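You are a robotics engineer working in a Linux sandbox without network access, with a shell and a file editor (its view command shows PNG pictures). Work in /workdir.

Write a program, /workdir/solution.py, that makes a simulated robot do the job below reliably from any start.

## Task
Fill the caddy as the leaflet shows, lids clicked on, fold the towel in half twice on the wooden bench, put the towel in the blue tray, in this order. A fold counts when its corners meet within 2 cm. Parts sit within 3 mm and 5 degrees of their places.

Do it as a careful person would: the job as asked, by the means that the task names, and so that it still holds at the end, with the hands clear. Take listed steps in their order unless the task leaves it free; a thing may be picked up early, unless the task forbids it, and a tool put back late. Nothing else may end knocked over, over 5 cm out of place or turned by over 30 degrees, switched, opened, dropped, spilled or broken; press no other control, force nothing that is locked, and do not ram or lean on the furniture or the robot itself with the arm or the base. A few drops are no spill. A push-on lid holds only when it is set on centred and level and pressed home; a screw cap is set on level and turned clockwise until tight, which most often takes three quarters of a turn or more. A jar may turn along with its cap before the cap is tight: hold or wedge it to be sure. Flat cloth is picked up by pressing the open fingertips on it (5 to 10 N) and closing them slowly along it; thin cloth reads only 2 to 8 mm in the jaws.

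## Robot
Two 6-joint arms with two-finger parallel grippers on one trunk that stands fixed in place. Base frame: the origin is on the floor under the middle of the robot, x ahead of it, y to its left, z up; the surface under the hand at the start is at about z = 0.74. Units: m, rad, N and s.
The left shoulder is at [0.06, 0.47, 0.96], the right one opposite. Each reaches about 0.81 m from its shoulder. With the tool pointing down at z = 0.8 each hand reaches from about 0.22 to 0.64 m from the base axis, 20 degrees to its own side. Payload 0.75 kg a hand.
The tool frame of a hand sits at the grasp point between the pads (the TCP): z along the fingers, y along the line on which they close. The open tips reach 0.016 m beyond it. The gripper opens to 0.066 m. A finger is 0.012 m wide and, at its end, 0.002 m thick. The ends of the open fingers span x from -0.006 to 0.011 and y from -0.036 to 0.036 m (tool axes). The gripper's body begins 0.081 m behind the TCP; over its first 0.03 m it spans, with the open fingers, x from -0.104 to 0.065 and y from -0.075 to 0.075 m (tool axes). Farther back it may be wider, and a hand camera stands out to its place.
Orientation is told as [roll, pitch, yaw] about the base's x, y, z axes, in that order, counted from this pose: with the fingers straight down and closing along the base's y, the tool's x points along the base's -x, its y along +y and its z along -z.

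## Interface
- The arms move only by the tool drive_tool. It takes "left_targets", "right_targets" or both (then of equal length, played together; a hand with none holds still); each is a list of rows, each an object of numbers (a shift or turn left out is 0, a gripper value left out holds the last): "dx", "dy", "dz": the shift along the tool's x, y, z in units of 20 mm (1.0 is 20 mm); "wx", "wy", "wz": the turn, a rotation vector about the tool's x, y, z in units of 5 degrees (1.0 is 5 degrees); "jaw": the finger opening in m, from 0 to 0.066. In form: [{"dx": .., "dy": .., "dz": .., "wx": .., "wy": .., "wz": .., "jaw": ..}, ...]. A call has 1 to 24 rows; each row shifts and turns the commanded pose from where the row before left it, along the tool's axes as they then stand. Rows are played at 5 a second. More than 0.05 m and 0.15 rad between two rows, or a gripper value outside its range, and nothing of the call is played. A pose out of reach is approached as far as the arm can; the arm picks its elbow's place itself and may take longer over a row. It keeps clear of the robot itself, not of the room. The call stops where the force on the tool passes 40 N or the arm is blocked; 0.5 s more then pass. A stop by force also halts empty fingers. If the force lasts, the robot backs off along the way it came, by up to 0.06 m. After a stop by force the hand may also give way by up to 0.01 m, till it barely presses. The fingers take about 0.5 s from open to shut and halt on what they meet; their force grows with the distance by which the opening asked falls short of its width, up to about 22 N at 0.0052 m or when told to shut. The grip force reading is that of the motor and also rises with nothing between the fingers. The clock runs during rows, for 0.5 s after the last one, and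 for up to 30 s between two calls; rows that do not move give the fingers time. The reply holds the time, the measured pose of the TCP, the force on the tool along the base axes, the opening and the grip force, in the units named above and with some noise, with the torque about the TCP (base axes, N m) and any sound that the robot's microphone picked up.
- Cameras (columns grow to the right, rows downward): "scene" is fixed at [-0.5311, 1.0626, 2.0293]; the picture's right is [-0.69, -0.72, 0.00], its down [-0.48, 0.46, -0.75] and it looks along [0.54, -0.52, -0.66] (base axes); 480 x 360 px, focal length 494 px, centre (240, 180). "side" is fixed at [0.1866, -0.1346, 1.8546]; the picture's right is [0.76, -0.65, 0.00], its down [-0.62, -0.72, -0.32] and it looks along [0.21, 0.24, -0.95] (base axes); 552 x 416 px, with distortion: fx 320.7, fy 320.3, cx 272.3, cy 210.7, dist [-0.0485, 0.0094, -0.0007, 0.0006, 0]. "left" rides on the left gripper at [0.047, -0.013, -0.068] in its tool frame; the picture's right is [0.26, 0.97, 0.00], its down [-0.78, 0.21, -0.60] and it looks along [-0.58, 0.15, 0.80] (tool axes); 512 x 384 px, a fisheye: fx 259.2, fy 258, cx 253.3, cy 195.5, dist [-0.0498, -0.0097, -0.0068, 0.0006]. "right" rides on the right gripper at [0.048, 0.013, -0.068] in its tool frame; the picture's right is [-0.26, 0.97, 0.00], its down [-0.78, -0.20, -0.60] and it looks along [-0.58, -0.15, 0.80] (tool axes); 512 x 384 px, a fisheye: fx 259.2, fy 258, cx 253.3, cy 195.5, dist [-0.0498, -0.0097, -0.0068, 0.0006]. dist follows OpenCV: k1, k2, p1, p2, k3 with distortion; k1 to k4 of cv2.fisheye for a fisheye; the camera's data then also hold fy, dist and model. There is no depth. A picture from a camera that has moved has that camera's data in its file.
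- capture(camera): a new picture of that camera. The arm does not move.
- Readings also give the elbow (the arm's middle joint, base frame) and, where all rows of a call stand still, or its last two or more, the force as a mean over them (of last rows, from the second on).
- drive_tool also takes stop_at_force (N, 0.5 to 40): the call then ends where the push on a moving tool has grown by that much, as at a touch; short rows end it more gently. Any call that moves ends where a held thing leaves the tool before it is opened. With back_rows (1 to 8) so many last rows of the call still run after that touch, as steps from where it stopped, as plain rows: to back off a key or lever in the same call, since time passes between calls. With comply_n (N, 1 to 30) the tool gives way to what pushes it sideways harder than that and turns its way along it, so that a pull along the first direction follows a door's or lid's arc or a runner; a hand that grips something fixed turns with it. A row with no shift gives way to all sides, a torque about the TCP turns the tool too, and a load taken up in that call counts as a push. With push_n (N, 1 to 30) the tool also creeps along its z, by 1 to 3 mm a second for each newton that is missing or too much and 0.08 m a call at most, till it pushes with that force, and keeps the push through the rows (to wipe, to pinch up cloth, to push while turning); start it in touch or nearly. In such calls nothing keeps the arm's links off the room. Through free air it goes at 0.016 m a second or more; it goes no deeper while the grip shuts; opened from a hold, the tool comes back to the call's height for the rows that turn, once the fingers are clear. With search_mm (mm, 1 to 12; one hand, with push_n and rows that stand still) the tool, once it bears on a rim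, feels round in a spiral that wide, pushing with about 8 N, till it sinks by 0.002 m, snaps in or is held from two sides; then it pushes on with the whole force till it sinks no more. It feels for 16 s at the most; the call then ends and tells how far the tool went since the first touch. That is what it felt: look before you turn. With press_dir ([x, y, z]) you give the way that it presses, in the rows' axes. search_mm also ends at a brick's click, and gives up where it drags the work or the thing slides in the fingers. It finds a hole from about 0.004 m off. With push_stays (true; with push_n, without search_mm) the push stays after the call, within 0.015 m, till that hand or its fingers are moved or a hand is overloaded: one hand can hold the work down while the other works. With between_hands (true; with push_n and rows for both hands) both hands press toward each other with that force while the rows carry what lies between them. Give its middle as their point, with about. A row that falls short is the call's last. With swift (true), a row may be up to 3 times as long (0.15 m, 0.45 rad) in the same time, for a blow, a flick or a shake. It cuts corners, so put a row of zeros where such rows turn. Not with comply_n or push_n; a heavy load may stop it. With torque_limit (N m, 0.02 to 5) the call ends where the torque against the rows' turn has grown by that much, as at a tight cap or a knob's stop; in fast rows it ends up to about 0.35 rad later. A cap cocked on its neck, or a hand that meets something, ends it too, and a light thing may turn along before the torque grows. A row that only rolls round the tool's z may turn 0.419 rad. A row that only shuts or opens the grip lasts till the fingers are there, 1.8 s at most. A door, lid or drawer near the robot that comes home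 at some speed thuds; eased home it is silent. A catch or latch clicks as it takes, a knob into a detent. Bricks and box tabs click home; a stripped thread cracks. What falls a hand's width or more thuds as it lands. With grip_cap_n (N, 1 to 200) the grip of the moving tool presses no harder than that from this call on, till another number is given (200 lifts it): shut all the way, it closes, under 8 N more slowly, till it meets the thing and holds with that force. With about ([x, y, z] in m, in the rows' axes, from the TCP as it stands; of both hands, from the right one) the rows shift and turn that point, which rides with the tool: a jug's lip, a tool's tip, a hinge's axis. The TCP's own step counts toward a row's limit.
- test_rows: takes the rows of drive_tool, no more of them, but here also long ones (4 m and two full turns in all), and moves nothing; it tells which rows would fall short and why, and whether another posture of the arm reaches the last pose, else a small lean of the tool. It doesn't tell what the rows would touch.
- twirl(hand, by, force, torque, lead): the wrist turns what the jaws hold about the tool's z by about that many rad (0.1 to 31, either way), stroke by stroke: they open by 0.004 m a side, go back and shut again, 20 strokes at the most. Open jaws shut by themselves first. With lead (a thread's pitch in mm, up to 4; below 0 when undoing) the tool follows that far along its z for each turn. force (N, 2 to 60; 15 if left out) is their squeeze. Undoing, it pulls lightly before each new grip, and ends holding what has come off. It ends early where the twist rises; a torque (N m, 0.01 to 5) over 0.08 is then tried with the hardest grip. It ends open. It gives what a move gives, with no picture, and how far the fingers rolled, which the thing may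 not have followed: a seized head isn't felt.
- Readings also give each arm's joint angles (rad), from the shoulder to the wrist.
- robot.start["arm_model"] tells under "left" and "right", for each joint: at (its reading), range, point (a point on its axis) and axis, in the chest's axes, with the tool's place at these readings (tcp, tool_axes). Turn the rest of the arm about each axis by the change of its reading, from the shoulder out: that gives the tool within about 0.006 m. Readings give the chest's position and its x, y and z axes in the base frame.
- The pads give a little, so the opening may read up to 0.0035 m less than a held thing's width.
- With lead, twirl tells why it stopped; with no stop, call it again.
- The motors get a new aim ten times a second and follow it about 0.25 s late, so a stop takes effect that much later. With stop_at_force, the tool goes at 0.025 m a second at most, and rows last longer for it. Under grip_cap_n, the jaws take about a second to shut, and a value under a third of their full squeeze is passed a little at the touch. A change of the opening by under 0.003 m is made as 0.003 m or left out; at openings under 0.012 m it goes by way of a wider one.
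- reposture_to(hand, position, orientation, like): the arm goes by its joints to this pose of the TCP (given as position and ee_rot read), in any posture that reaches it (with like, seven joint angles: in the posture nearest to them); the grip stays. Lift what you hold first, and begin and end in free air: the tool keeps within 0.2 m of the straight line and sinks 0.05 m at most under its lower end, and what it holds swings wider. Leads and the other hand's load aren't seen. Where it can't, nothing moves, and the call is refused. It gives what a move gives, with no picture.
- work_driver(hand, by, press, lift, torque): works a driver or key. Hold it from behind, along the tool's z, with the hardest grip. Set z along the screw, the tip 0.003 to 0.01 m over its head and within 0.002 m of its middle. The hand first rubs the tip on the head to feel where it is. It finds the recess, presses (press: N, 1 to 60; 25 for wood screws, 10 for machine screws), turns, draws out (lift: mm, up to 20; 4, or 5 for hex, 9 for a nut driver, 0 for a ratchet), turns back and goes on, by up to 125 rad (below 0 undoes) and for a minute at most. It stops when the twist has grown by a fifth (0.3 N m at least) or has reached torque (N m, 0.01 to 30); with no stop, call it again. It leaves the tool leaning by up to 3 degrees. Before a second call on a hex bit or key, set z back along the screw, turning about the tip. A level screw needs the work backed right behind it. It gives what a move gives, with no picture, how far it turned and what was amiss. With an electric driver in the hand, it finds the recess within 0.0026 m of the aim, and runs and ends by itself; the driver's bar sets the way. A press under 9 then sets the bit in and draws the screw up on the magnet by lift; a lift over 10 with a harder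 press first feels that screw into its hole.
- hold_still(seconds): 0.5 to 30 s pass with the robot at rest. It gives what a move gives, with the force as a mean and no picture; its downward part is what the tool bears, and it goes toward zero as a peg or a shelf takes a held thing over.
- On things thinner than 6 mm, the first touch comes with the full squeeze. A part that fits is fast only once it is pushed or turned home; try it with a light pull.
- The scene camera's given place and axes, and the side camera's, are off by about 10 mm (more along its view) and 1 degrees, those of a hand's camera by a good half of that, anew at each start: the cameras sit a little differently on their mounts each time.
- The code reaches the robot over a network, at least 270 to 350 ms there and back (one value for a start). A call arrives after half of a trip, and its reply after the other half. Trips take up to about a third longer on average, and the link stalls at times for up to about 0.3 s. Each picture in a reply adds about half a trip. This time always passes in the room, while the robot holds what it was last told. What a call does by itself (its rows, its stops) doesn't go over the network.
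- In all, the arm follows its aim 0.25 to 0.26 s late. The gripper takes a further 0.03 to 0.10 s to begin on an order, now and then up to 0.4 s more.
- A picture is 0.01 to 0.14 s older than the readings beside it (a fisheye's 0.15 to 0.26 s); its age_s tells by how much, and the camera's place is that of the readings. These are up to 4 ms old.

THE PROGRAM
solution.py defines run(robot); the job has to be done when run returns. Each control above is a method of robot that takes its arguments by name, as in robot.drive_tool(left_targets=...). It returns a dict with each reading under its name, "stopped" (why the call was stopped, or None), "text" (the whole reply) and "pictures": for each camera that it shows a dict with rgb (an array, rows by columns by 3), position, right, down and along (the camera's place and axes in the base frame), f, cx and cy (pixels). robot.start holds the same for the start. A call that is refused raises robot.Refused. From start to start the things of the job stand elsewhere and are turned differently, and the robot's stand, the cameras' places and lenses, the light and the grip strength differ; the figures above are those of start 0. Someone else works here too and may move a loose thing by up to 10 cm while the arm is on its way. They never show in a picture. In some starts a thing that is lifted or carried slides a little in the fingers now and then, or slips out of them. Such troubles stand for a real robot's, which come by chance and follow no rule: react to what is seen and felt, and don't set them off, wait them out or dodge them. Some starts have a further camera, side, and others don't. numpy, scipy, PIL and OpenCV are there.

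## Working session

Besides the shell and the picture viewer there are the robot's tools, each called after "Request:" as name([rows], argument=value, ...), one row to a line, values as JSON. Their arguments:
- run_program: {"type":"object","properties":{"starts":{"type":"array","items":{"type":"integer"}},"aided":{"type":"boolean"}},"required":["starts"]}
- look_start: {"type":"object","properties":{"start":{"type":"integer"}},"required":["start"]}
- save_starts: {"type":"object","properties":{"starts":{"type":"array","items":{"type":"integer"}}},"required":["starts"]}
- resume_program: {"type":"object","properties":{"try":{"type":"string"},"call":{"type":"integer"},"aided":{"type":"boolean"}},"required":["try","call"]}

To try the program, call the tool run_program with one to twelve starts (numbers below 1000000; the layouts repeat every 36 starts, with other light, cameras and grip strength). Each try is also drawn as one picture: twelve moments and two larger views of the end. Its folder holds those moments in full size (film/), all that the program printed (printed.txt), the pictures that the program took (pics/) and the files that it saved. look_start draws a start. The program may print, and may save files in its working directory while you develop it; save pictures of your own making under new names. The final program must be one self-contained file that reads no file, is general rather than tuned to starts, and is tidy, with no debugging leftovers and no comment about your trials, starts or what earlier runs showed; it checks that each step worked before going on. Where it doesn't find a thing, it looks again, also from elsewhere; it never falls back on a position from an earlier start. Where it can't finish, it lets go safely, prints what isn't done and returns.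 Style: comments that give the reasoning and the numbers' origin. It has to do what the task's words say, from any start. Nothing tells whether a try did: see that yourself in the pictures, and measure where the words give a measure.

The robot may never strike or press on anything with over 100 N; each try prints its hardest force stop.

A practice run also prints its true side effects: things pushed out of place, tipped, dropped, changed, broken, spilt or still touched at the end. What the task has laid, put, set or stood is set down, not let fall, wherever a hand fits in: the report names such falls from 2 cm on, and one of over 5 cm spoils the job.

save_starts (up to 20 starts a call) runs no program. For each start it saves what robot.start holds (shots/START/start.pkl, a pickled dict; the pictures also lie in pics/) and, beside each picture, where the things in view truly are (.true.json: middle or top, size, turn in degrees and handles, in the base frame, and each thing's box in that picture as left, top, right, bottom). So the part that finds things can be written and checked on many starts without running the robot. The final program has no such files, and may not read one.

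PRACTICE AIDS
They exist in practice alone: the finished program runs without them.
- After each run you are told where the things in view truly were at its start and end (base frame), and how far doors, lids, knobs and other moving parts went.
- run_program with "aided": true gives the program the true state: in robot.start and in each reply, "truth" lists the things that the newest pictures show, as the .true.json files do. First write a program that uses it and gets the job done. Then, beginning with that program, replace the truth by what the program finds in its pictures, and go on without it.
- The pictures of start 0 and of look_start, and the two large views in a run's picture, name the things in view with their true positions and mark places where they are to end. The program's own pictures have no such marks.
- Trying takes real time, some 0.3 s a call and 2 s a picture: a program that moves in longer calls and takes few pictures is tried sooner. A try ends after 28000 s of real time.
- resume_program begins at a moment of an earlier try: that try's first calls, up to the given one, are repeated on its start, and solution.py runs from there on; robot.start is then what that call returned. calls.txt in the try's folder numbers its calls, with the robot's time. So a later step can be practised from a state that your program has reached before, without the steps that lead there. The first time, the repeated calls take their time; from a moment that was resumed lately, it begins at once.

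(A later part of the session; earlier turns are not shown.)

View /workdir/view/s.png

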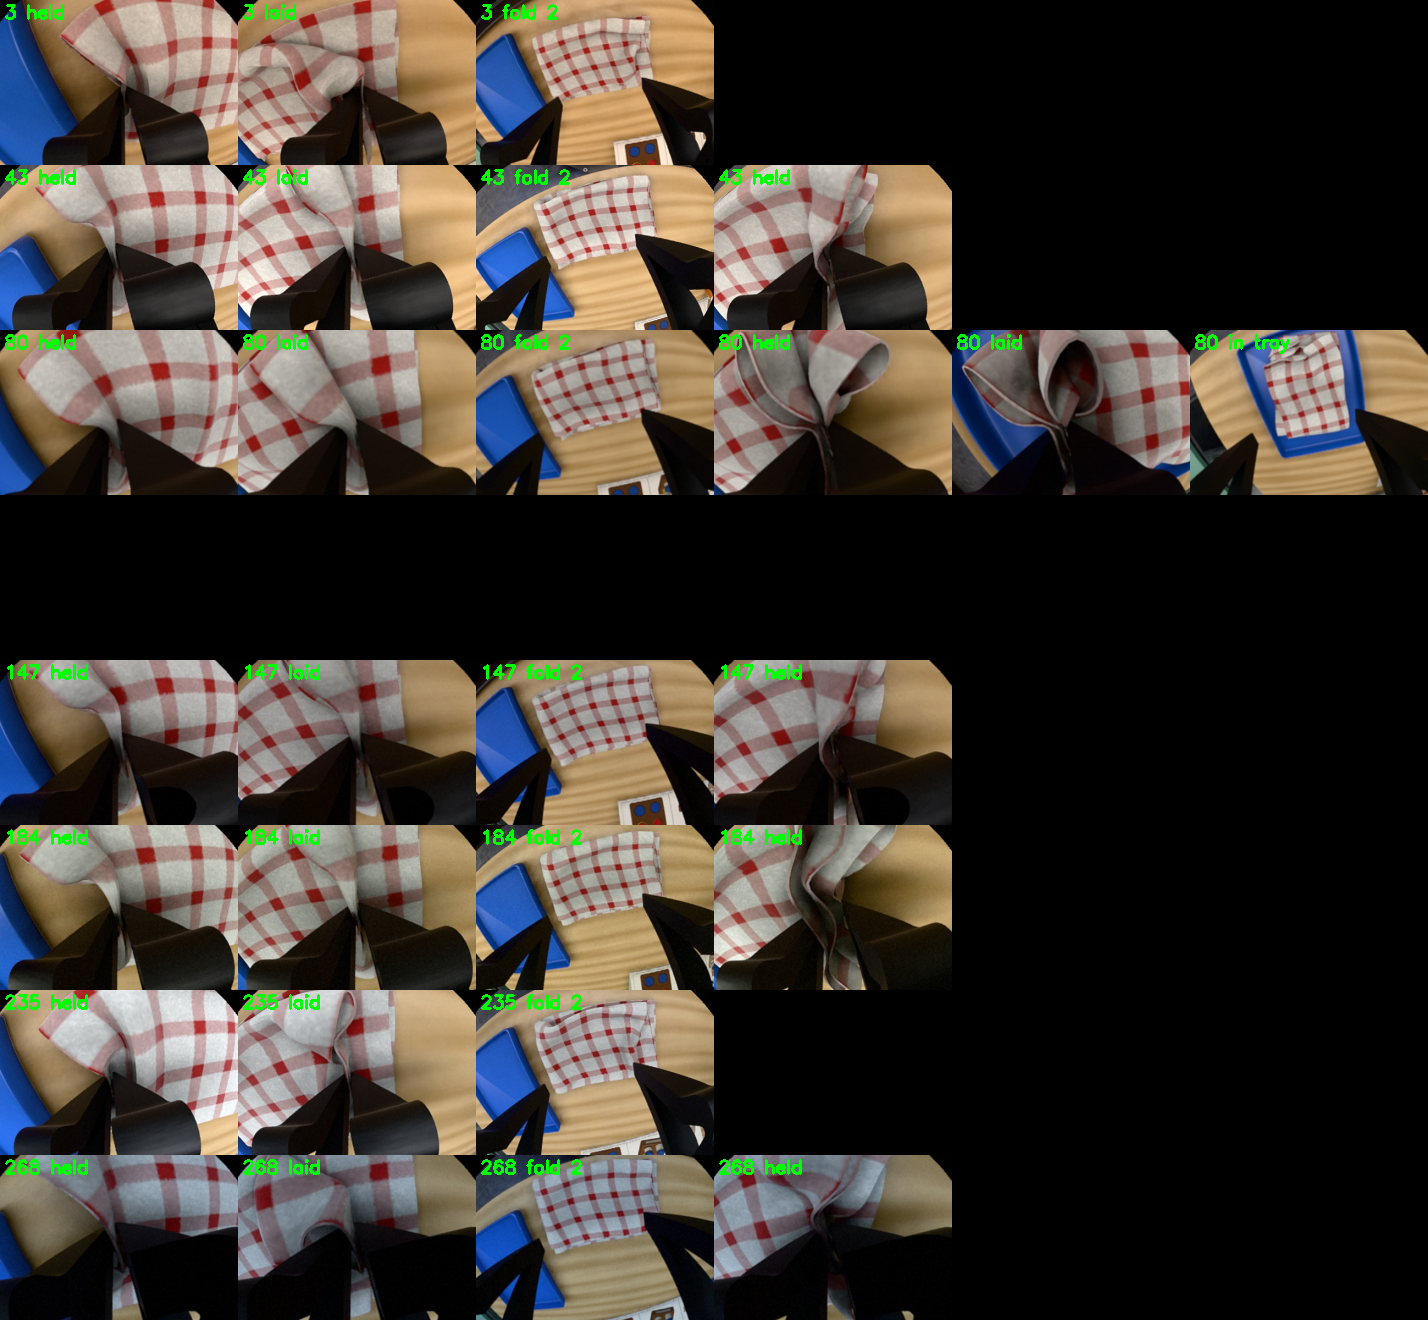

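```bash
cd /workdir; ls; wc -l src/* dev/*.py; cat src/a_base.py
```

```text
dev
pics
runs
shots
solution.py
src
start0
tab.py
view
  439 src/a_base.py
   89 src/b_calib.py
   91 src/e_clothsee.py
   59 src/f_cloth.py
   72 dev/aid.py
    9 dev/c1.py
   44 dev/c2.py
   59 dev/cam.py
   11 dev/cl.py
   17 dev/f1.py
   66 dev/f2.py
   72 dev/fit0.py
   12 dev/g1.py
   13 dev/g2.py
    6 dev/g3.py
    5 dev/g4.py
   18 dev/h1.py
   11 dev/h2.py
   20 dev/k1.py
   19 dev/k2.py
   15 dev/k3.py
   18 dev/k4.py
   20 dev/kin.py
    8 dev/lay.py
   68 dev/lib0.py
   20 dev/m1.py
   11 dev/p1.py
   17 dev/plot.py
   15 dev/rp.py
   18 dev/sheet.py
    7 dev/t1.py
    7 dev/t2.py
   21 dev/t3.py
   54 dev/t4.py
   17 dev/t5.py
    7 dev/v1.py
    7 dev/v2.py
   11 dev/v3.py
   10 dev/w1.py
   11 dev/w2.py
    8 dev/w3.py
    8 dev/w4.py
  102 dev/x.py
 1612 total
import math

import cv2
import numpy as np
from scipy.optimize import least_squares
from scipy.spatial.transform import Rotation

DEG = math.pi / 180
UP = np.array([0.0, 0.0, 1.0])
BENCH_Z = 0.74
OPEN = 0.066    # widest opening of the jaws
TIP = 0.016     # the fingertips reach this far beyond the TCP
TOOL_DOWN = np.diag([-1.0, 1.0, -1.0])
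SIDE = {'left': 1, 'right': -1}


class Trouble(Exception):
    """A step cannot be finished; the text says why."""


# ---------------------------------------------------------------- geometry

def turn(vector):
    return cv2.Rodrigues(np.array(vector, float))[0]


def turns(vectors):
    return Rotation.from_rotvec(vectors).as_matrix()


def turn_of(matrix):
    return Rotation.from_matrix(matrix).as_rotvec()


def about_z(angle):
    return turn(UP * angle)


def along(angle):
    return np.array([math.cos(angle), math.sin(angle), 0.0])


def angle_of(vector):
    return math.atan2(vector[1], vector[0])


def wrap(angle, period=2 * math.pi):
    return (angle + period / 2) % period - period / 2


def unit(vector):
    return vector / (np.linalg.norm(vector, axis=-1, keepdims=True) + 1e-12)


def at_height(point, z):
    return np.array([point[0], point[1], z])


def tool_axes(yaw=0.0, lean=0.0, towards=None):
    """Fingers down and turned by yaw, then leaned so that they point towards that bearing."""
    towards = yaw if towards is None else towards
    return turn(np.cross(along(towards), UP) * lean) @ about_z(yaw) @ TOOL_DOWN


def between(first, last, count, jaw):
    """So many rows (position, axes, jaw) that lead evenly from one pose to the other."""
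    twist = turn_of(last[1] @ first[1].T)
    return [(first[0] + (last[0] - first[0]) * t, turn(twist * t) @ first[1], jaw)
            for t in np.arange(1, count + 1) / count]


class Camera:
    """A hand camera (OpenCV's fisheye model) at a place."""

    def __init__(self, lens, position, axes):
        self.lens, self.position, self.axes = lens, position, axes
        self.focal = np.array([lens['f'], lens['fy']])
        self.centre = np.array([lens['cx'], lens['cy']])

    def moved(self, shift=0.0, twist=(0.0, 0.0, 0.0)):
        return Camera(self.lens, self.position + shift, turn(twist) @ self.axes)

    def _stretch(self, angle):
        square, k = np.minimum(angle, 1.35) ** 2, self.lens['dist']   # the series fails past 1.35 rad
        return 1 + square * (k[0] + square * (k[1] + square * (k[2] + square * k[3])))

    def project(self, points):
        local = (points - self.position) @ self.axes
        radius = np.hypot(local[..., 0], local[..., 1]) + 1e-12
        angle = np.arctan2(radius, local[..., 2])
        return local[..., :2] * (angle * self._stretch(angle) / radius)[..., None] * self.focal + self.centre

    def rays(self, pixels):
        flat = (np.asarray(pixels, float) - self.centre) / self.focal
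        angle = radius = np.linalg.norm(flat, axis=-1, keepdims=True) + 1e-12
        for _ in range(10):
            angle = radius / self._stretch(angle)
        return np.concatenate([flat * np.sin(angle) / radius, np.cos(angle)], -1) @ self.axes.T

    def on_plane(self, pixels, z=BENCH_Z):
        rays = self.rays(pixels)
        return self.position + rays * (z - self.position[2]) / np.minimum(rays[..., 2:], -1e-3)


def sample(image, pixels, border=cv2.BORDER_REPLICATE):
    """The image's values at these pixel places (any array of them), interpolated."""
    flat = np.asarray(pixels, np.float32).reshape(-1, 2)
    count = len(flat)
    rows = np.resize(flat, (count // 1000 + 1, 1000, 2))    # remap takes under 32767 a side
    values = cv2.remap(image, rows, None, cv2.INTER_LINEAR, borderMode=border)
    return values.reshape(-1, *image.shape[2:])[:count].reshape(pixels.shape[:-1] + image.shape[2:])


def fill_hull(mask, pixels, value=1):
    corners = np.round(np.clip(pixels, -3000, 3000) * 8).astype(np.int32).reshape(-1, 2)
    cv2.fillConvexPoly(mask, cv2.convexHull(corners), value, shift=3)


def grow(mask, pixels):
    """The mask widened by so many pixels, or narrowed if the number is negative."""
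    disc = cv2.getStructuringElement(cv2.MORPH_ELLIPSE, (2 * abs(pixels) + 1,) * 2)
    return (cv2.dilate if pixels > 0 else cv2.erode)(mask.astype(np.uint8), disc) > 0


# ---------------------------------------------------------------- the gripper as its own camera sees it

def finger_edges():
    """Points and directions along the outline of the open fingers' ends, and each one's side."""
    corners = np.array([[[8.61, 1, 16], [14.67, 14.03, -14]],       # mm, tool axes, from the pad's face;
                        [[8.61, 0, 16], [-1.31, 0, 16]],            # measured in the hand cameras' pictures
                        [[-1.31, 0, 16], [-11.78, 2.75, -14]]]) / 1000 + [0, OPEN / 2, 0]
    steps = np.linspace(0.15, 0.85, 9)[:, None]
    points = np.vstack([a + (b - a) * steps for a, b in corners])
    ways = np.repeat(unit(corners[:, 1] - corners[:, 0]) * [[-1], [1], [1]], len(steps), 0)
    mirror = [1, -1, 1]
    return np.vstack([points * mirror, points]), np.vstack([ways * mirror, ways]), np.repeat([-1, 1], len(points))


def find_mount(picture, side):
    """The camera's true place on the gripper (tool axes), from the black fingers' outline."""
    axes = np.array([[0.256 * side, 0.967, 0], [-0.776, 0.205 * side, -0.596], [-0.576, 0.153 * side, 0.803]]).T
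    told = Camera(picture, np.array([0.0475, -0.0126 * side, -0.0685]), Rotation.from_matrix(axes).as_matrix())
    light = cv2.GaussianBlur(picture['rgb'].astype(np.float32), (0, 0), 0.7).max(-1)
    points, ways, sides = finger_edges()

    def outline(x):
        camera = told.moved(x[:3], x[3:])
        pixels = camera.project(points)
        tangent = unit(camera.project(points + ways * 1e-3) - pixels)
        return pixels, tangent[:, ::-1] * [-1, 1] * sides[:, None]

    # Mounts are off by 5 mm or so, which is many pixels at this range: search a grid first.
    grid = np.mgrid[-20:21:2, -20:21:2, -24:25:3].reshape(3, -1).T / 1000
    normals = outline(np.zeros(6))[1][::2]
    pixels = told.project(points[::2] - grid[:, None])
    soft = np.log(cv2.GaussianBlur(light, (0, 0), 1.5) + 15)
    contrast = sample(soft, pixels + 4 * normals) - sample(soft, pixels - 4 * normals)
    x = np.r_[grid[np.argmax(contrast.sum(1))], 0, 0, 0]
    for span in (8, 4, 2):
        pixels, normals = outline(x)
        steps = np.arange(-span - 1.5, span + 1.51, 0.25)
        profile = sample(light, pixels[:, None] + normals[:, None] * steps[:, None])
        rise = (profile[:, 6:] - profile[:, :-6]) / (profile[:, :-6] + 60) ** 0.3
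        found = pixels + normals * steps[3:-3][np.argmax(rise, 1), None]
        x = least_squares(lambda x: np.r_[((outline(x)[0] - found) * normals).sum(1), x[:3] * 43, x[3:] * 250],
                          x, loss='soft_l1', x_scale=1e-3).x
    return told.moved(x[:3], x[3:])


# Sections through a finger from its tip back: z, x from and to, y from and to (mm, from the pad's face).
FINGER = np.array([[16, -1.5, 8.7, 0, 1.5], [-14, -12, 14.8, 2, 14.2], [-42, -21, 25, 5, 29], [-70, -30, 27, 8, 40]])


def finger_sections(opening):
    """Corners of the sections of both fingers (finger, section, corner, xyz) in tool axes."""
    one = np.array([[[x, y + opening * 500, z] for x in (x0, x1) for y in (y0, y1)] for z, x0, x1, y0, y1 in FINGER])
    return np.array([one, one * [1, -1, 1]]) / 1000


def hidden_pixels(mount, opening, shape):
    """Where a hand camera sees its own fingers, or nothing as the lens's circle ends."""
    mask = np.zeros(shape, np.uint8)
    for finger in finger_sections(opening):
        for a, b in zip(finger, finger[1:]):
            for t in (0, 0.25, 0.5, 0.75):
                fill_hull(mask, mount.project(np.vstack([a + (b - a) * t, a + (b - a) * (t + 0.25)])))
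    rows, columns = np.indices(shape)
    return (mask > 0) | (np.hypot(columns - mount.centre[0], rows - mount.centre[1]) > 0.96 * mount.focal[0])


# ---------------------------------------------------------------- the arms

# Friction holds a joint until its command is this far ahead (measured by stepping to and fro).
PLAY = np.array([0.27, 0.40, 0.45, 0.10, 0.05, 0.30]) * DEG
STIFFNESS = np.array([250, 250, 227, 100, 70, 70])    # N m per rad, measured by pressing on the bench
WRIST_REACH = 0.585     # the wrist gets 0.606 m from the shoulder; the rest is kept for droop and control


def camera_place(picture):
    axes = np.array([picture['right'], picture['down'], picture['along']]).T
    return np.array(picture['position']), Rotation.from_matrix(axes).as_matrix()


class Arm:
    """One arm: its kinematics, its last readings and what is known about their error."""

    def __init__(self, name, start):
        self.name, self.side = name, SIDE[name]
        self.shoulder = np.array([0.06, 0.47 * self.side, 0.96])
        model = start['arm_model'][name]
        self.real = [i for i, axis in enumerate(model['axis']) if np.linalg.norm(axis) > 0.5]   # one is a dummy
        self.joint_axes, self.joint_points, self.zero, self.limits = (
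            np.array(model[key], float)[self.real] for key in ('axis', 'point', 'at', 'range'))
        chest = np.array(start['chest position'])
        self.joint_points += chest
        self.tool = np.array(model['tcp']) + chest, Rotation.from_matrix(np.array(model['tool_axes']).T).as_matrix()
        self.hand_length = np.linalg.norm(np.cross(self.tool[0] - self.joint_points[4], self.joint_axes[4]))
        self.mount = find_mount(start['pictures'][name], self.side)
        self.wrist_error = np.zeros(3)
        self.wood = None
        self.read(start)
        position, axes = camera_place(start['pictures'][name])
        self.from_camera = axes.T @ (self.reading[0] - position), axes.T @ self.reading[1]
        self.jaw, self.droop = OPEN, np.zeros(6)
        self.halt()
        self.command = self.reading[0], TOOL_DOWN    # the hands start out told to point straight down

    def read(self, reply):
        def value(key):
            return np.array(reply[f'{self.name}_{key}'], float)
        self.reading = value('position'), Rotation.from_euler('xyz', value('ee_rot')).as_matrix() @ TOOL_DOWN
        self.joints, self.force = value('joint angles')[self.real], value('contact_force')
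        self.opening = float(value('opening'))

    def read_camera(self, picture):
        """A picture tells the newest pose; the arm creeps on for a moment after a move."""
        position, axes = camera_place(picture)
        self.reading = position + axes @ self.from_camera[0], axes @ self.from_camera[1]

    def forward(self, joints):
        """The tool's position, axes and Jacobian at these joint angles."""
        axes, shift, spins, pivots = np.eye(3), np.zeros(3), [], []
        for axis, point, angle in zip(self.joint_axes, self.joint_points, joints - self.zero):
            spins.append(axes @ axis)
            pivots.append(axes @ point + shift)
            step = turn(axis * angle)
            shift, axes = shift + axes @ (point - step @ point), axes @ step
        position = axes @ self.tool[0] + shift
        return position, axes @ self.tool[1], np.vstack([np.cross(spins, position - pivots).T, np.array(spins).T])

    def inverse(self, position, axes, joints):
        """Joint angles near the given ones for this pose, and whether they reach it."""
        for _ in range(30):
            here, facing, jacobian = self.forward(joints)
            error = np.r_[position - here, turn_of(axes @ facing.T)]
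            if np.abs(error).max() < 2e-5:
                return joints, True
            step = np.linalg.solve(jacobian.T @ jacobian + 1e-5 * np.eye(6), jacobian.T @ error)
            joints = joints + step / max(1.0, np.abs(step).max() / 0.4)
        return joints, False

    def wrist_axes(self, joints):
        return self.forward(joints)[2][3:, 3:].T

    def skew(self, joints):
        """The turn from the read to the true tool axes. It acts like offsets of the three wrist joints."""
        first, second, third = map(turn, self.wrist_axes(joints) * self.wrist_error[:, None])
        return first @ second @ third

    @property
    def position(self):
        return self.reading[0]

    @property
    def axes(self):
        return self.skew(self.joints) @ self.reading[1]

    def solve(self, position, axes, joints):
        """The joint readings at which the tool truly has this pose, and whether the arm gets there."""
        for _ in range(2):
            joints, reached = self.inverse(position, self.skew(joints).T @ axes, joints)
        return joints, reached

    def stretch(self, position, axes):
        """How far from the shoulder the wrist is in this true pose."""
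        skew = about_z(angle_of(position - self.shoulder) - angle_of(self.position - self.shoulder))
        skew = skew @ self.skew(self.joints) @ skew.T
        return np.linalg.norm(position - skew.T @ axes[:, 2] * self.hand_length - self.shoulder)

    def leaned(self, position, axes, way=None):
        """These axes, with the fingers leaned along that way (or outward) just enough to reach the position."""
        way = unit((position - self.shoulder) * [1, 1, 0]) if way is None else way
        for lean in np.arange(0, 60 * DEG, DEG):
            leaning = turn(np.cross(way, UP) * lean) @ axes
            if self.stretch(position, leaning) <= WRIST_REACH:
                break
        return leaning

    def row(self, position, axes, jaw, push=0.0):
        """The drive_tool row to this true pose, pressing down with so many newtons.

        The command leads each joint by its friction, its droop and what it gives under the push.
        """
        joints, _ = self.solve(position, axes, self.aim)
        self.lead = np.clip(self.lead + 20 * (joints - self.aim), -PLAY, PLAY)
        jacobian = self.forward(joints)[2]
        extra = jacobian @ (self.lead + self.droop - push * jacobian[2] / STIFFNESS)
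        command = position + extra[:3], turn(extra[3:]) @ self.skew(joints).T @ axes
        shift = self.command[1].T @ (command[0] - self.command[0]) / 0.02
        twist = turn_of(self.command[1].T @ command[1]) / (5 * DEG)
        self.command, self.aim, self.goal, self.jaw = command, joints, (position, axes), jaw
        return dict(zip(('dx', 'dy', 'dz', 'wx', 'wy', 'wz', 'jaw'), map(float, (*shift, *twist, jaw))))

    def learn_droop(self):
        """In free air, whatever the joints miss their aim by is droop."""
        joints, _ = self.inverse(*self.reading, self.joints)
        self.droop = np.clip(self.droop + self.aim - joints, -3 * DEG, 3 * DEG)
        self.aim = joints

    def halt(self):
        """After a stop the robot takes the measured pose as its command."""
        self.command, self.goal, self.lead = self.reading, (self.position, self.axes), np.zeros(6)
        self.aim, _ = self.inverse(*self.reading, self.joints)

    def path(self, *poses, step=0.035, jaw=None, rest=1):
        """Rows (position, axes, jaw) straight on through these poses; axes of None stay as they are."""
        position, axes = self.goal
        rows = []
        for target, facing in poses:
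            twist = np.zeros(3) if facing is None else turn_of(facing @ axes.T)
            count = max(1, math.ceil(np.linalg.norm(target - position) / step), math.ceil(np.linalg.norm(twist) / 0.11))
            rows += between((position, axes), (target, turn(twist) @ axes), count, self.jaw if jaw is None else jaw)
            position, axes, _ = rows[-1]
        return rows + rows[-1:] * rest


# ---------------------------------------------------------------- pictures

def wood_colour(colours):
    """The yellowest of the common colours on the bench: the towel, tray and leaflet are all bluer than wood."""
    blues = np.arange(-1.2, 0.4, 0.01)
    shares = np.array([np.mean(np.abs(colours[:, 1] - blue) < 0.05) for blue in blues])
    first = np.argmax(shares > min(0.12, 0.9 * shares.max()))
    blue = blues[first + np.argmax(shares[first:first + 15])]
    return np.median(colours[np.abs(colours[:, 1] - blue) < 0.08], 0)


class View:
    """A hand camera's picture with the arm's state at that moment.

    Its tint holds log(R/G), log(B/G) and the mean log brightness, all relative to the bench's wood,
    so that they don't depend on the light or on the camera's colour cast.
    """

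    def __init__(self, arm, picture):
        self.arm, self.joints, self.reading, self.opening = arm, arm.joints, arm.reading, arm.opening
        self.rgb = picture['rgb']
        self.hidden = hidden_pixels(arm.mount, arm.opening, self.rgb.shape[:2])
        self.place(arm.axes)
        logs = np.log(cv2.GaussianBlur(self.rgb.astype(np.float32), (0, 0), 0.8) + 8)
        colours = np.dstack([logs[..., 0] - logs[..., 1], logs[..., 2] - logs[..., 1], logs.mean(-1)])
        if arm.wood is None:
            bench = self.camera.project(np.mgrid[0.3:0.8:0.005, -0.58:0.6:0.005, BENCH_Z:1].reshape(3, -1).T)
            shown = sample((~self.hidden).astype(np.float32), bench, cv2.BORDER_CONSTANT) > 0.99
            arm.wood = wood_colour(sample(colours, bench[shown]))
        self.wood = arm.wood
        for width in (1.3, 1.0, 0.7):
            near = colours[(np.abs(colours - self.wood) < np.array([0.09, 0.15, 0.45]) * width).all(-1) & ~self.hidden]
            if len(near) > 3000:
                self.wood = np.median(near, 0)
        self.tint = (colours - self.wood).astype(np.float32)

    def place(self, axes):
        self.axes = axes
        mount = self.arm.mount
        self.camera = Camera(mount.lens, self.reading[0] + axes @ mount.position, axes @ mount.axes)

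    def is_wood(self):
        red, blue, light = np.moveaxis(self.tint, -1, 0)
        return (np.abs(red) < 0.085) & (np.abs(blue) < 0.17) & (np.abs(light) < 0.6) & ~self.hidden

    def at(self, points, image):
        """What this image of the view holds where these points show; 0 where they cannot be seen."""
        image = np.where(self.hidden if image.ndim == 2 else self.hidden[..., None], 0, image).astype(np.float32)
        return sample(image, self.camera.project(points), cv2.BORDER_CONSTANT)


# ---------------------------------------------------------------- the robot

class Rig:
    """The robot's controls, in true poses."""

    def __init__(self, robot):
        self.robot = robot
        self.left, self.right = self.arms = [Arm(name, robot.start) for name in SIDE]
        self.text = ''

    def call(self, control, **arguments):
        reply = getattr(self.robot, control)(**arguments)
        for arm in self.arms:
            arm.read(reply)
        self.text += reply['text']
        return reply

    def play(self, paths, free=True, **options):
        """Plays the arms' paths together. False if the robot stopped short."""
        self.text = ''
        length = max(map(len, paths.values()))
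        for first in range(0, length, 24):
            rows = {f'{arm.name}_targets': [arm.row(*path[min(i, len(path) - 1)])
                                            for i in range(first, min(first + 24, length))]
                    for arm, path in paths.items()}
            if self.call('drive_tool', **rows, **options)['stopped'] or 'out of reach' in self.text:
                for arm in paths:
                    arm.halt()
                return False
        if free:
            for arm in paths:
                arm.learn_droop()
        return True

    def move(self, arm, *poses, step=0.035, jaw=None, rest=1, **options):
        return self.play({arm: arm.path(*poses, step=step, jaw=jaw, rest=rest)}, **options)

    def grip(self, arms, openings):
        """Works the fingers through these openings while the arms stay as they are. False if cut short."""
        self.text = ''
        rows = [{'jaw': float(jaw)} for jaw in openings]
        stopped = self.call('drive_tool', **{f'{arm.name}_targets': rows for arm in arms})['stopped']
        for arm in arms:
            arm.jaw = rows[-1]['jaw']
            if stopped:
                arm.halt()
        return not stopped

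    def look(self, arm):
        picture = self.robot.capture(camera=arm.name)['pictures'][arm.name]
        arm.read_camera(picture)
        return View(arm, picture)
```

```bash
cd /workdir; cat src/b_calib.py src/e_clothsee.py src/f_cloth.py
```

```text
# ---------------------------------------------------------------- calibration on the bench's edges

# The bench top measures 0.68 by 1.30 m and stands square to the robot, its middle within 0.1 m of the place below.
BENCH_HALF = np.array([0.34, 0.65, 0])
BENCH_MIDDLE = np.array([0.56, 0.03, BENCH_Z])
OUTWARD = np.array([[-1.0, 0, 0], [0, 1, 0], [0, -1, 0]])    # its back edge lies in shadow


def bench_edges(view):
    """For each edge of the bench that the view shows: its outward way and pixels along it."""
    wood = grow(grow(view.is_wood(), -2), 2)
    inner = np.argwhere(grow(wood, -2))[::23, ::-1]
    rim = np.argwhere(wood & ~grow(wood, -1) & ~grow(view.hidden, 4))[:, ::-1]
    rim = rim[(rim > 5).all(1) & (rim < np.array(wood.shape[::-1]) - 6).all(1)]
    rim, inner = (pixels[view.camera.rays(pixels)[:, 2] < -0.3] for pixels in (rim, inner))
    rim_rays, inner_rays, places = view.camera.rays(rim), view.camera.rays(inner), view.camera.on_plane(rim)
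    slack = 0.11 + 0.4 * np.linalg.norm(places - view.camera.position, axis=1) ** 2   # 6 degrees, seen aslant
    smooth = cv2.GaussianBlur(view.rgb.astype(np.float32), (0, 0), 0.8)
    pick = np.random.default_rng(0)
    for outward in OUTWARD:
        near = np.flatnonzero(np.abs((places - BENCH_MIDDLE) @ outward - BENCH_HALF @ np.abs(outward)) < slack)
        if len(near) < 60:
            continue
        # A straight edge and the camera span a plane. Try those through pairs of rim pixels: the bench's
        # edge runs about the right way, has many rim pixels on it and next to no wood beyond it.
        normals = unit(np.cross(*rim_rays[pick.choice(near, (2, 800))]))
        normals *= np.sign(normals @ outward)[:, None]
        square = unit(normals * [1, 1, 0]) @ outward > math.cos(16 * DEG)
        on = np.abs(normals @ rim_rays[near].T) < 0.005
        score = on.sum(1) * square * ((normals @ inner_rays.T > 0.01).mean(1) < 0.01)
        if score.max() < 60:
            continue
        chosen = near[on[np.argmax(score)]]
        chosen = chosen[np.argsort(places[chosen] @ np.cross(outward, UP))]
        chosen = chosen[np.linspace(0, len(chosen) - 1, 16).astype(int)]
        # The mask ends a little early, as colours blur: go on to the steepest change.
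        across = unit(view.camera.project(view.camera.position + rim_rays[chosen] + normals[np.argmax(score)] * 0.01)
                      - rim[chosen])
        steps = np.arange(-2, 4.6, 0.25)
        profile = sample(smooth, rim[chosen, None] + across[:, None] * steps[:, None])
        change = np.linalg.norm(profile[:, 4:] - profile[:, :-4], axis=-1)
        yield outward, rim[chosen] + across * steps[2:-2][np.argmax(change, 1), None]


def calibrate(views):
    """Finds each arm's wrist error from views of the bench's edges. Returns the bench's middle."""
    arms = list(dict.fromkeys(view.arm for view in views))
    whose = [arms.index(view.arm) for view in views]
    seen = [(i, outward, ray) for i, view in enumerate(views)
            for outward, pixels in bench_edges(view) for ray in view.arm.mount.rays(pixels)]
    index, outward, rays = (np.array(column) for column in zip(*seen))
    spins = np.array([view.arm.wrist_axes(view.joints) for view in views])
    positions, readings = (np.array([view.reading[k] for view in views]) for k in (0, 1))
    mounts = np.array([view.arm.mount.position for view in views])
    size = 2 + 6 * len(arms)

    # The unknowns count in their expected sizes: the bench's place 0.1 m, wrist offsets 3 degrees,
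    # the mount's turn 0.5 degrees, and a single view's own error 0.6 degrees and 2 mm.
    def unpack(x):
        per_arm, per_view = x[2:size].reshape(-1, 6), x[size:].reshape(-1, 6)
        return (BENCH_MIDDLE + np.r_[x[:2], 0] * 0.1, per_arm[:, :3] * 3 * DEG, per_arm[:, 3:] * 0.5 * DEG,
                per_view[:, :3] * 0.6 * DEG, per_view[:, 3:] * 0.002)

    def tool_turns(wrists, strays):
        first, second, third = (turns(spins[:, k] * wrists[whose, k, None]) for k in range(3))
        return turns(strays) @ first @ second @ third @ readings

    def residuals(x):
        middle, wrists, twists, strays, shifts = unpack(x)
        axes = tool_turns(wrists, strays)
        eyes = (positions + shifts + np.einsum('nij,nj->ni', axes, mounts))[index]
        gap = ((middle - eyes) * outward).sum(1) + np.abs(outward) @ BENCH_HALF
        normals = unit(outward * (eyes[:, 2:] - BENCH_Z) + UP * gap[:, None])
        miss = np.einsum('nij,nj,ni->n', (axes @ turns(twists)[whose])[index], rays, normals) / 0.004
        return np.r_[x, miss / (1 + (miss / limit) ** 2) ** 0.45]

    x = np.zeros(size + 6 * len(views))
    for limit in (30, 6, 2):    # pixels; ever less weight for what lies far off
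        x = least_squares(residuals, x, method='lm', ftol=1e-3).x
    middle, wrists, twists, strays, _ = unpack(x)
    for arm, wrist, twist in zip(arms, wrists, twists):
        arm.wrist_error, arm.mount = wrist, arm.mount.moved(twist=twist)
        arm.wood = np.median([view.wood for view in views if view.arm is arm], 0)
    for view, axes in zip(views, tool_turns(wrists, strays)):
        view.place(axes)
    calibrate.debug = x[size:].reshape(-1, 6), residuals(x)[len(x):], index, outward, twists
    return middle


# ---------------------------------------------------------------- seeing the towel and the tray

TOWEL = np.array([0.32, 0.46])      # spread out, along x and y
TRAY = np.array([0.286, 0.216])     # outside of its rim
TRAY_RIM, TRAY_FLOOR = 0.77, 0.745


class Patch:
    """A level rectangle: its middle, the bearing of its first side, and its size."""

    def __init__(self, middle, bearing, size):
        self.middle, self.bearing, self.size = middle, bearing, np.array(size)
        self.ways = np.array([along(bearing), along(bearing + 90 * DEG)])

    def grid(self, step):
        first, second = (np.arange(-round(side / step / 2), round(side / step / 2) + 1) * step for side in self.size)
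        return self.middle + first[:, None, None] * self.ways[0] + second[:, None] * self.ways[1]


def tray_evidence(view):
    """1 where the view shows the tray's blue, -1 elsewhere."""
    return np.where((view.tint[..., 0] < -0.36) & (view.tint[..., 1] > 0.6), 1.0, -1.0)


def cloth_evidence(view):
    """1 where the view shows cloth, whose white and red are both bluer than wood; -1 on wood or the tray."""
    red, blue, light = np.moveaxis(view.tint, -1, 0)
    evidence = np.where(light > -1.1, np.clip((blue - 0.17) / 0.1, -1, 1), 0)
    return np.where(tray_evidence(view) > 0, -1, evidence)


def find_patch(views, evidence, guess, slack, swing):
    """The rectangle near the guess that is best filled with the evidence and best framed by its lack."""
    step, frame = 0.003, 5
    images = [evidence(view) for view in views]
    inner = tuple(np.round(guess.size[::-1] / step).astype(int) // 2 * 2 + 1)
    outer = tuple(side + 2 * frame for side in inner)
    best = None
    for bearing in guess.bearing + np.arange(-swing, swing + 1e-6, 1.5 * DEG):
        points = Patch(guess.middle, bearing, guess.size + 2 * (slack + frame * step)).grid(step)
        votes = np.clip(sum(view.at(points, image) for view, image in zip(views, images)), -1, 1)
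        inside, whole = (cv2.boxFilter(votes, -1, box, normalize=False, borderType=cv2.BORDER_CONSTANT)
                         for box in (inner, outer))
        filled = inside / np.prod(inner)
        score = filled - 0.5 * (whole - inside) / (np.prod(outer) - np.prod(inner))
        cell = np.unravel_index(np.argmax(score), score.shape)
        if best is None or score[cell] > best[0]:
            best = score[cell], filled[cell], Patch(points[cell], bearing, guess.size)
    return best[2] if best[1] > 0.45 else None


def cloth_end(view, point, way, expected, slack=0.035):
    """How far the cloth reaches from the point along that way; None unless its edge shows against the ground."""
    reach = np.arange(expected - slack, expected + slack, 0.001)
    points = point + reach[:, None, None] * way + np.linspace(-0.012, 0.012, 9)[:, None] * np.cross(UP, way)
    profile = view.at(points, cloth_evidence(view)).mean(1)
    drop = np.convolve(profile, np.repeat([-1, 1], 8) / 16, 'valid')     # over 8 mm on either side
    if drop.max() < 0.6:
        return None
    return reach[np.argmax(drop) + 8] - 0.0005


def halfway(view, point, way, length):
    """The point moved along that way to halfway between the cloth's two edges; None if neither shows."""
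    ahead, behind = (cloth_end(view, point, sign * way, length / 2) for sign in (1, -1))
    shifts = [sign * (end - length / 2) for sign, end in ((1, ahead), (-1, behind)) if end is not None]
    return point + way * np.mean(shifts) if shifts else None


def same_spot(far_view, point, near_view):
    """Where the near view shows the bit of cloth that the far view shows at this point, by its checks.

    The checks repeat every 40 mm, so the search stays within 16 mm.
    """
    span, size = 16, 0.11
    pattern = []
    for view, side in ((far_view, size), (near_view, size + span / 500)):
        points = Patch(point, 0.0, (side, side)).grid(0.001)
        cloth = view.at(points, cloth_evidence(view)) > 0.5
        if cloth.mean() < 0.15:
            return None
        red = np.minimum(view.at(points, view.tint[..., 0]), 0.35)
        pattern.append(np.where(cloth, red - red[cloth].mean(), 0).astype(np.float32))
    match = cv2.matchTemplate(pattern[1], pattern[0], cv2.TM_CCORR_NORMED)
    cell = np.array(np.unravel_index(np.argmax(match), match.shape))
    same_spot.debug = match.max(), cell - span
    if match.max() < 0.25 or np.abs(cell - span).max() == span:
        return None
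    return point + np.r_[cell - span, 0] / 1000


# ---------------------------------------------------------------- handling the towel

PINCH = 0.042       # opening for a pinch: the pleat is then deep enough to hold
CLOTH_PUSH = 9.0    # newtons on the fingertips
AHEAD = np.array([1.0, 0.0, 0.0])


def pinch(rig, places, width=PINCH, push=CLOTH_PUSH):
    """Presses the open fingertips on the cloth and shuts them slowly. places: arm -> (tips' point, axes)."""
    arms = list(places)

    def above(arm, height):
        point, axes = places[arm]
        return at_height(point, BENCH_Z + height) - axes[:, 2] * TIP, axes

    for height, step in ((0.02, 0.015), (0.016, 0.01)):
        rig.play({arm: arm.path(above(arm, height), step=step, jaw=width) for arm in arms})
    rig.play({arm: arm.path(above(arm, 0), step=0.005, rest=0) + [(*above(arm, 0), width, push / 2)] * 2
              for arm in arms}, free=False)
    # The cloth's thickness and the height's error are now in the reading: push on from there.
    poses = {arm: (at_height(arm.goal[0], arm.position[2]), arm.goal[1]) for arm in arms}
    rig.play({arm: [(*poses[arm], width, push)] for arm in arms}, free=False)
    if not rig.grip(arms, [*np.arange(width, 0, -0.0035), 0, 0, 0]):
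        rig.play({arm: [(*poses[arm], arm.opening, push)] for arm in arms}, free=False)
        rig.grip(arms, [*np.arange(max(arm.opening for arm in arms), 0, -0.0035), 0, 0, 0])
    for arm in places: show(rig,arm,'shut')
    return rig.play({arm: [(*poses[arm], 0, push / 2)] + arm.path((poses[arm][0] + UP * 0.02, None), step=0.007)
                     for arm in arms})


def holding(arm, tips, axes):
    """The pose that has the fingertips at this point, leaned as little as the arm's reach allows."""
    axes = arm.leaned(tips + UP * TIP, axes)
    return tips - axes[:, 2] * TIP, axes


def lay_down(rig, ends, way, hanging, floor=BENCH_Z, lean=0.0, clear=0.03):
    """Lays hanging cloth flat, so that it trails along that way. ends: arm -> (where the tips end, upright axes).

    The hem first meets the ground at a shallow angle, so that every layer trails the same way;
    then the hands sink no faster than they draw, which keeps the cloth from piling up.
    """
    def pose(arm, back, height, share=0.0):
        end, axes = ends[arm]
        return holding(arm, at_height(end + way * back, floor + height), turn(np.cross(way, UP) * lean * share) @ axes)

    rig.play({arm: arm.path(pose(arm, hanging + 0.06, hanging + clear), step=0.015, rest=6) for arm in ends})
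    towel(rig,'ready')
    paths = {}
    for arm in ends:
        stops = [arm.goal, pose(arm, hanging - 0.03, hanging - 0.025), pose(arm, 0.05, 0.045, 0.4), pose(arm, 0, 0.012, 1)]
        paths[arm] = [row for a, b, count in zip(stops, stops[1:], (8, 11, 5)) for row in between(a, b, count, 0.0)]
    rig.play(paths)
    towel(rig,'laid')
    for arm in ends: show(rig,arm,'laid')
    rig.grip(ends, [0.024] * 3)
    rig.play({arm: arm.path((arm.goal[0] - arm.goal[1][:, 2] * 0.05, None), step=0.012, rest=0) for arm in ends})
```

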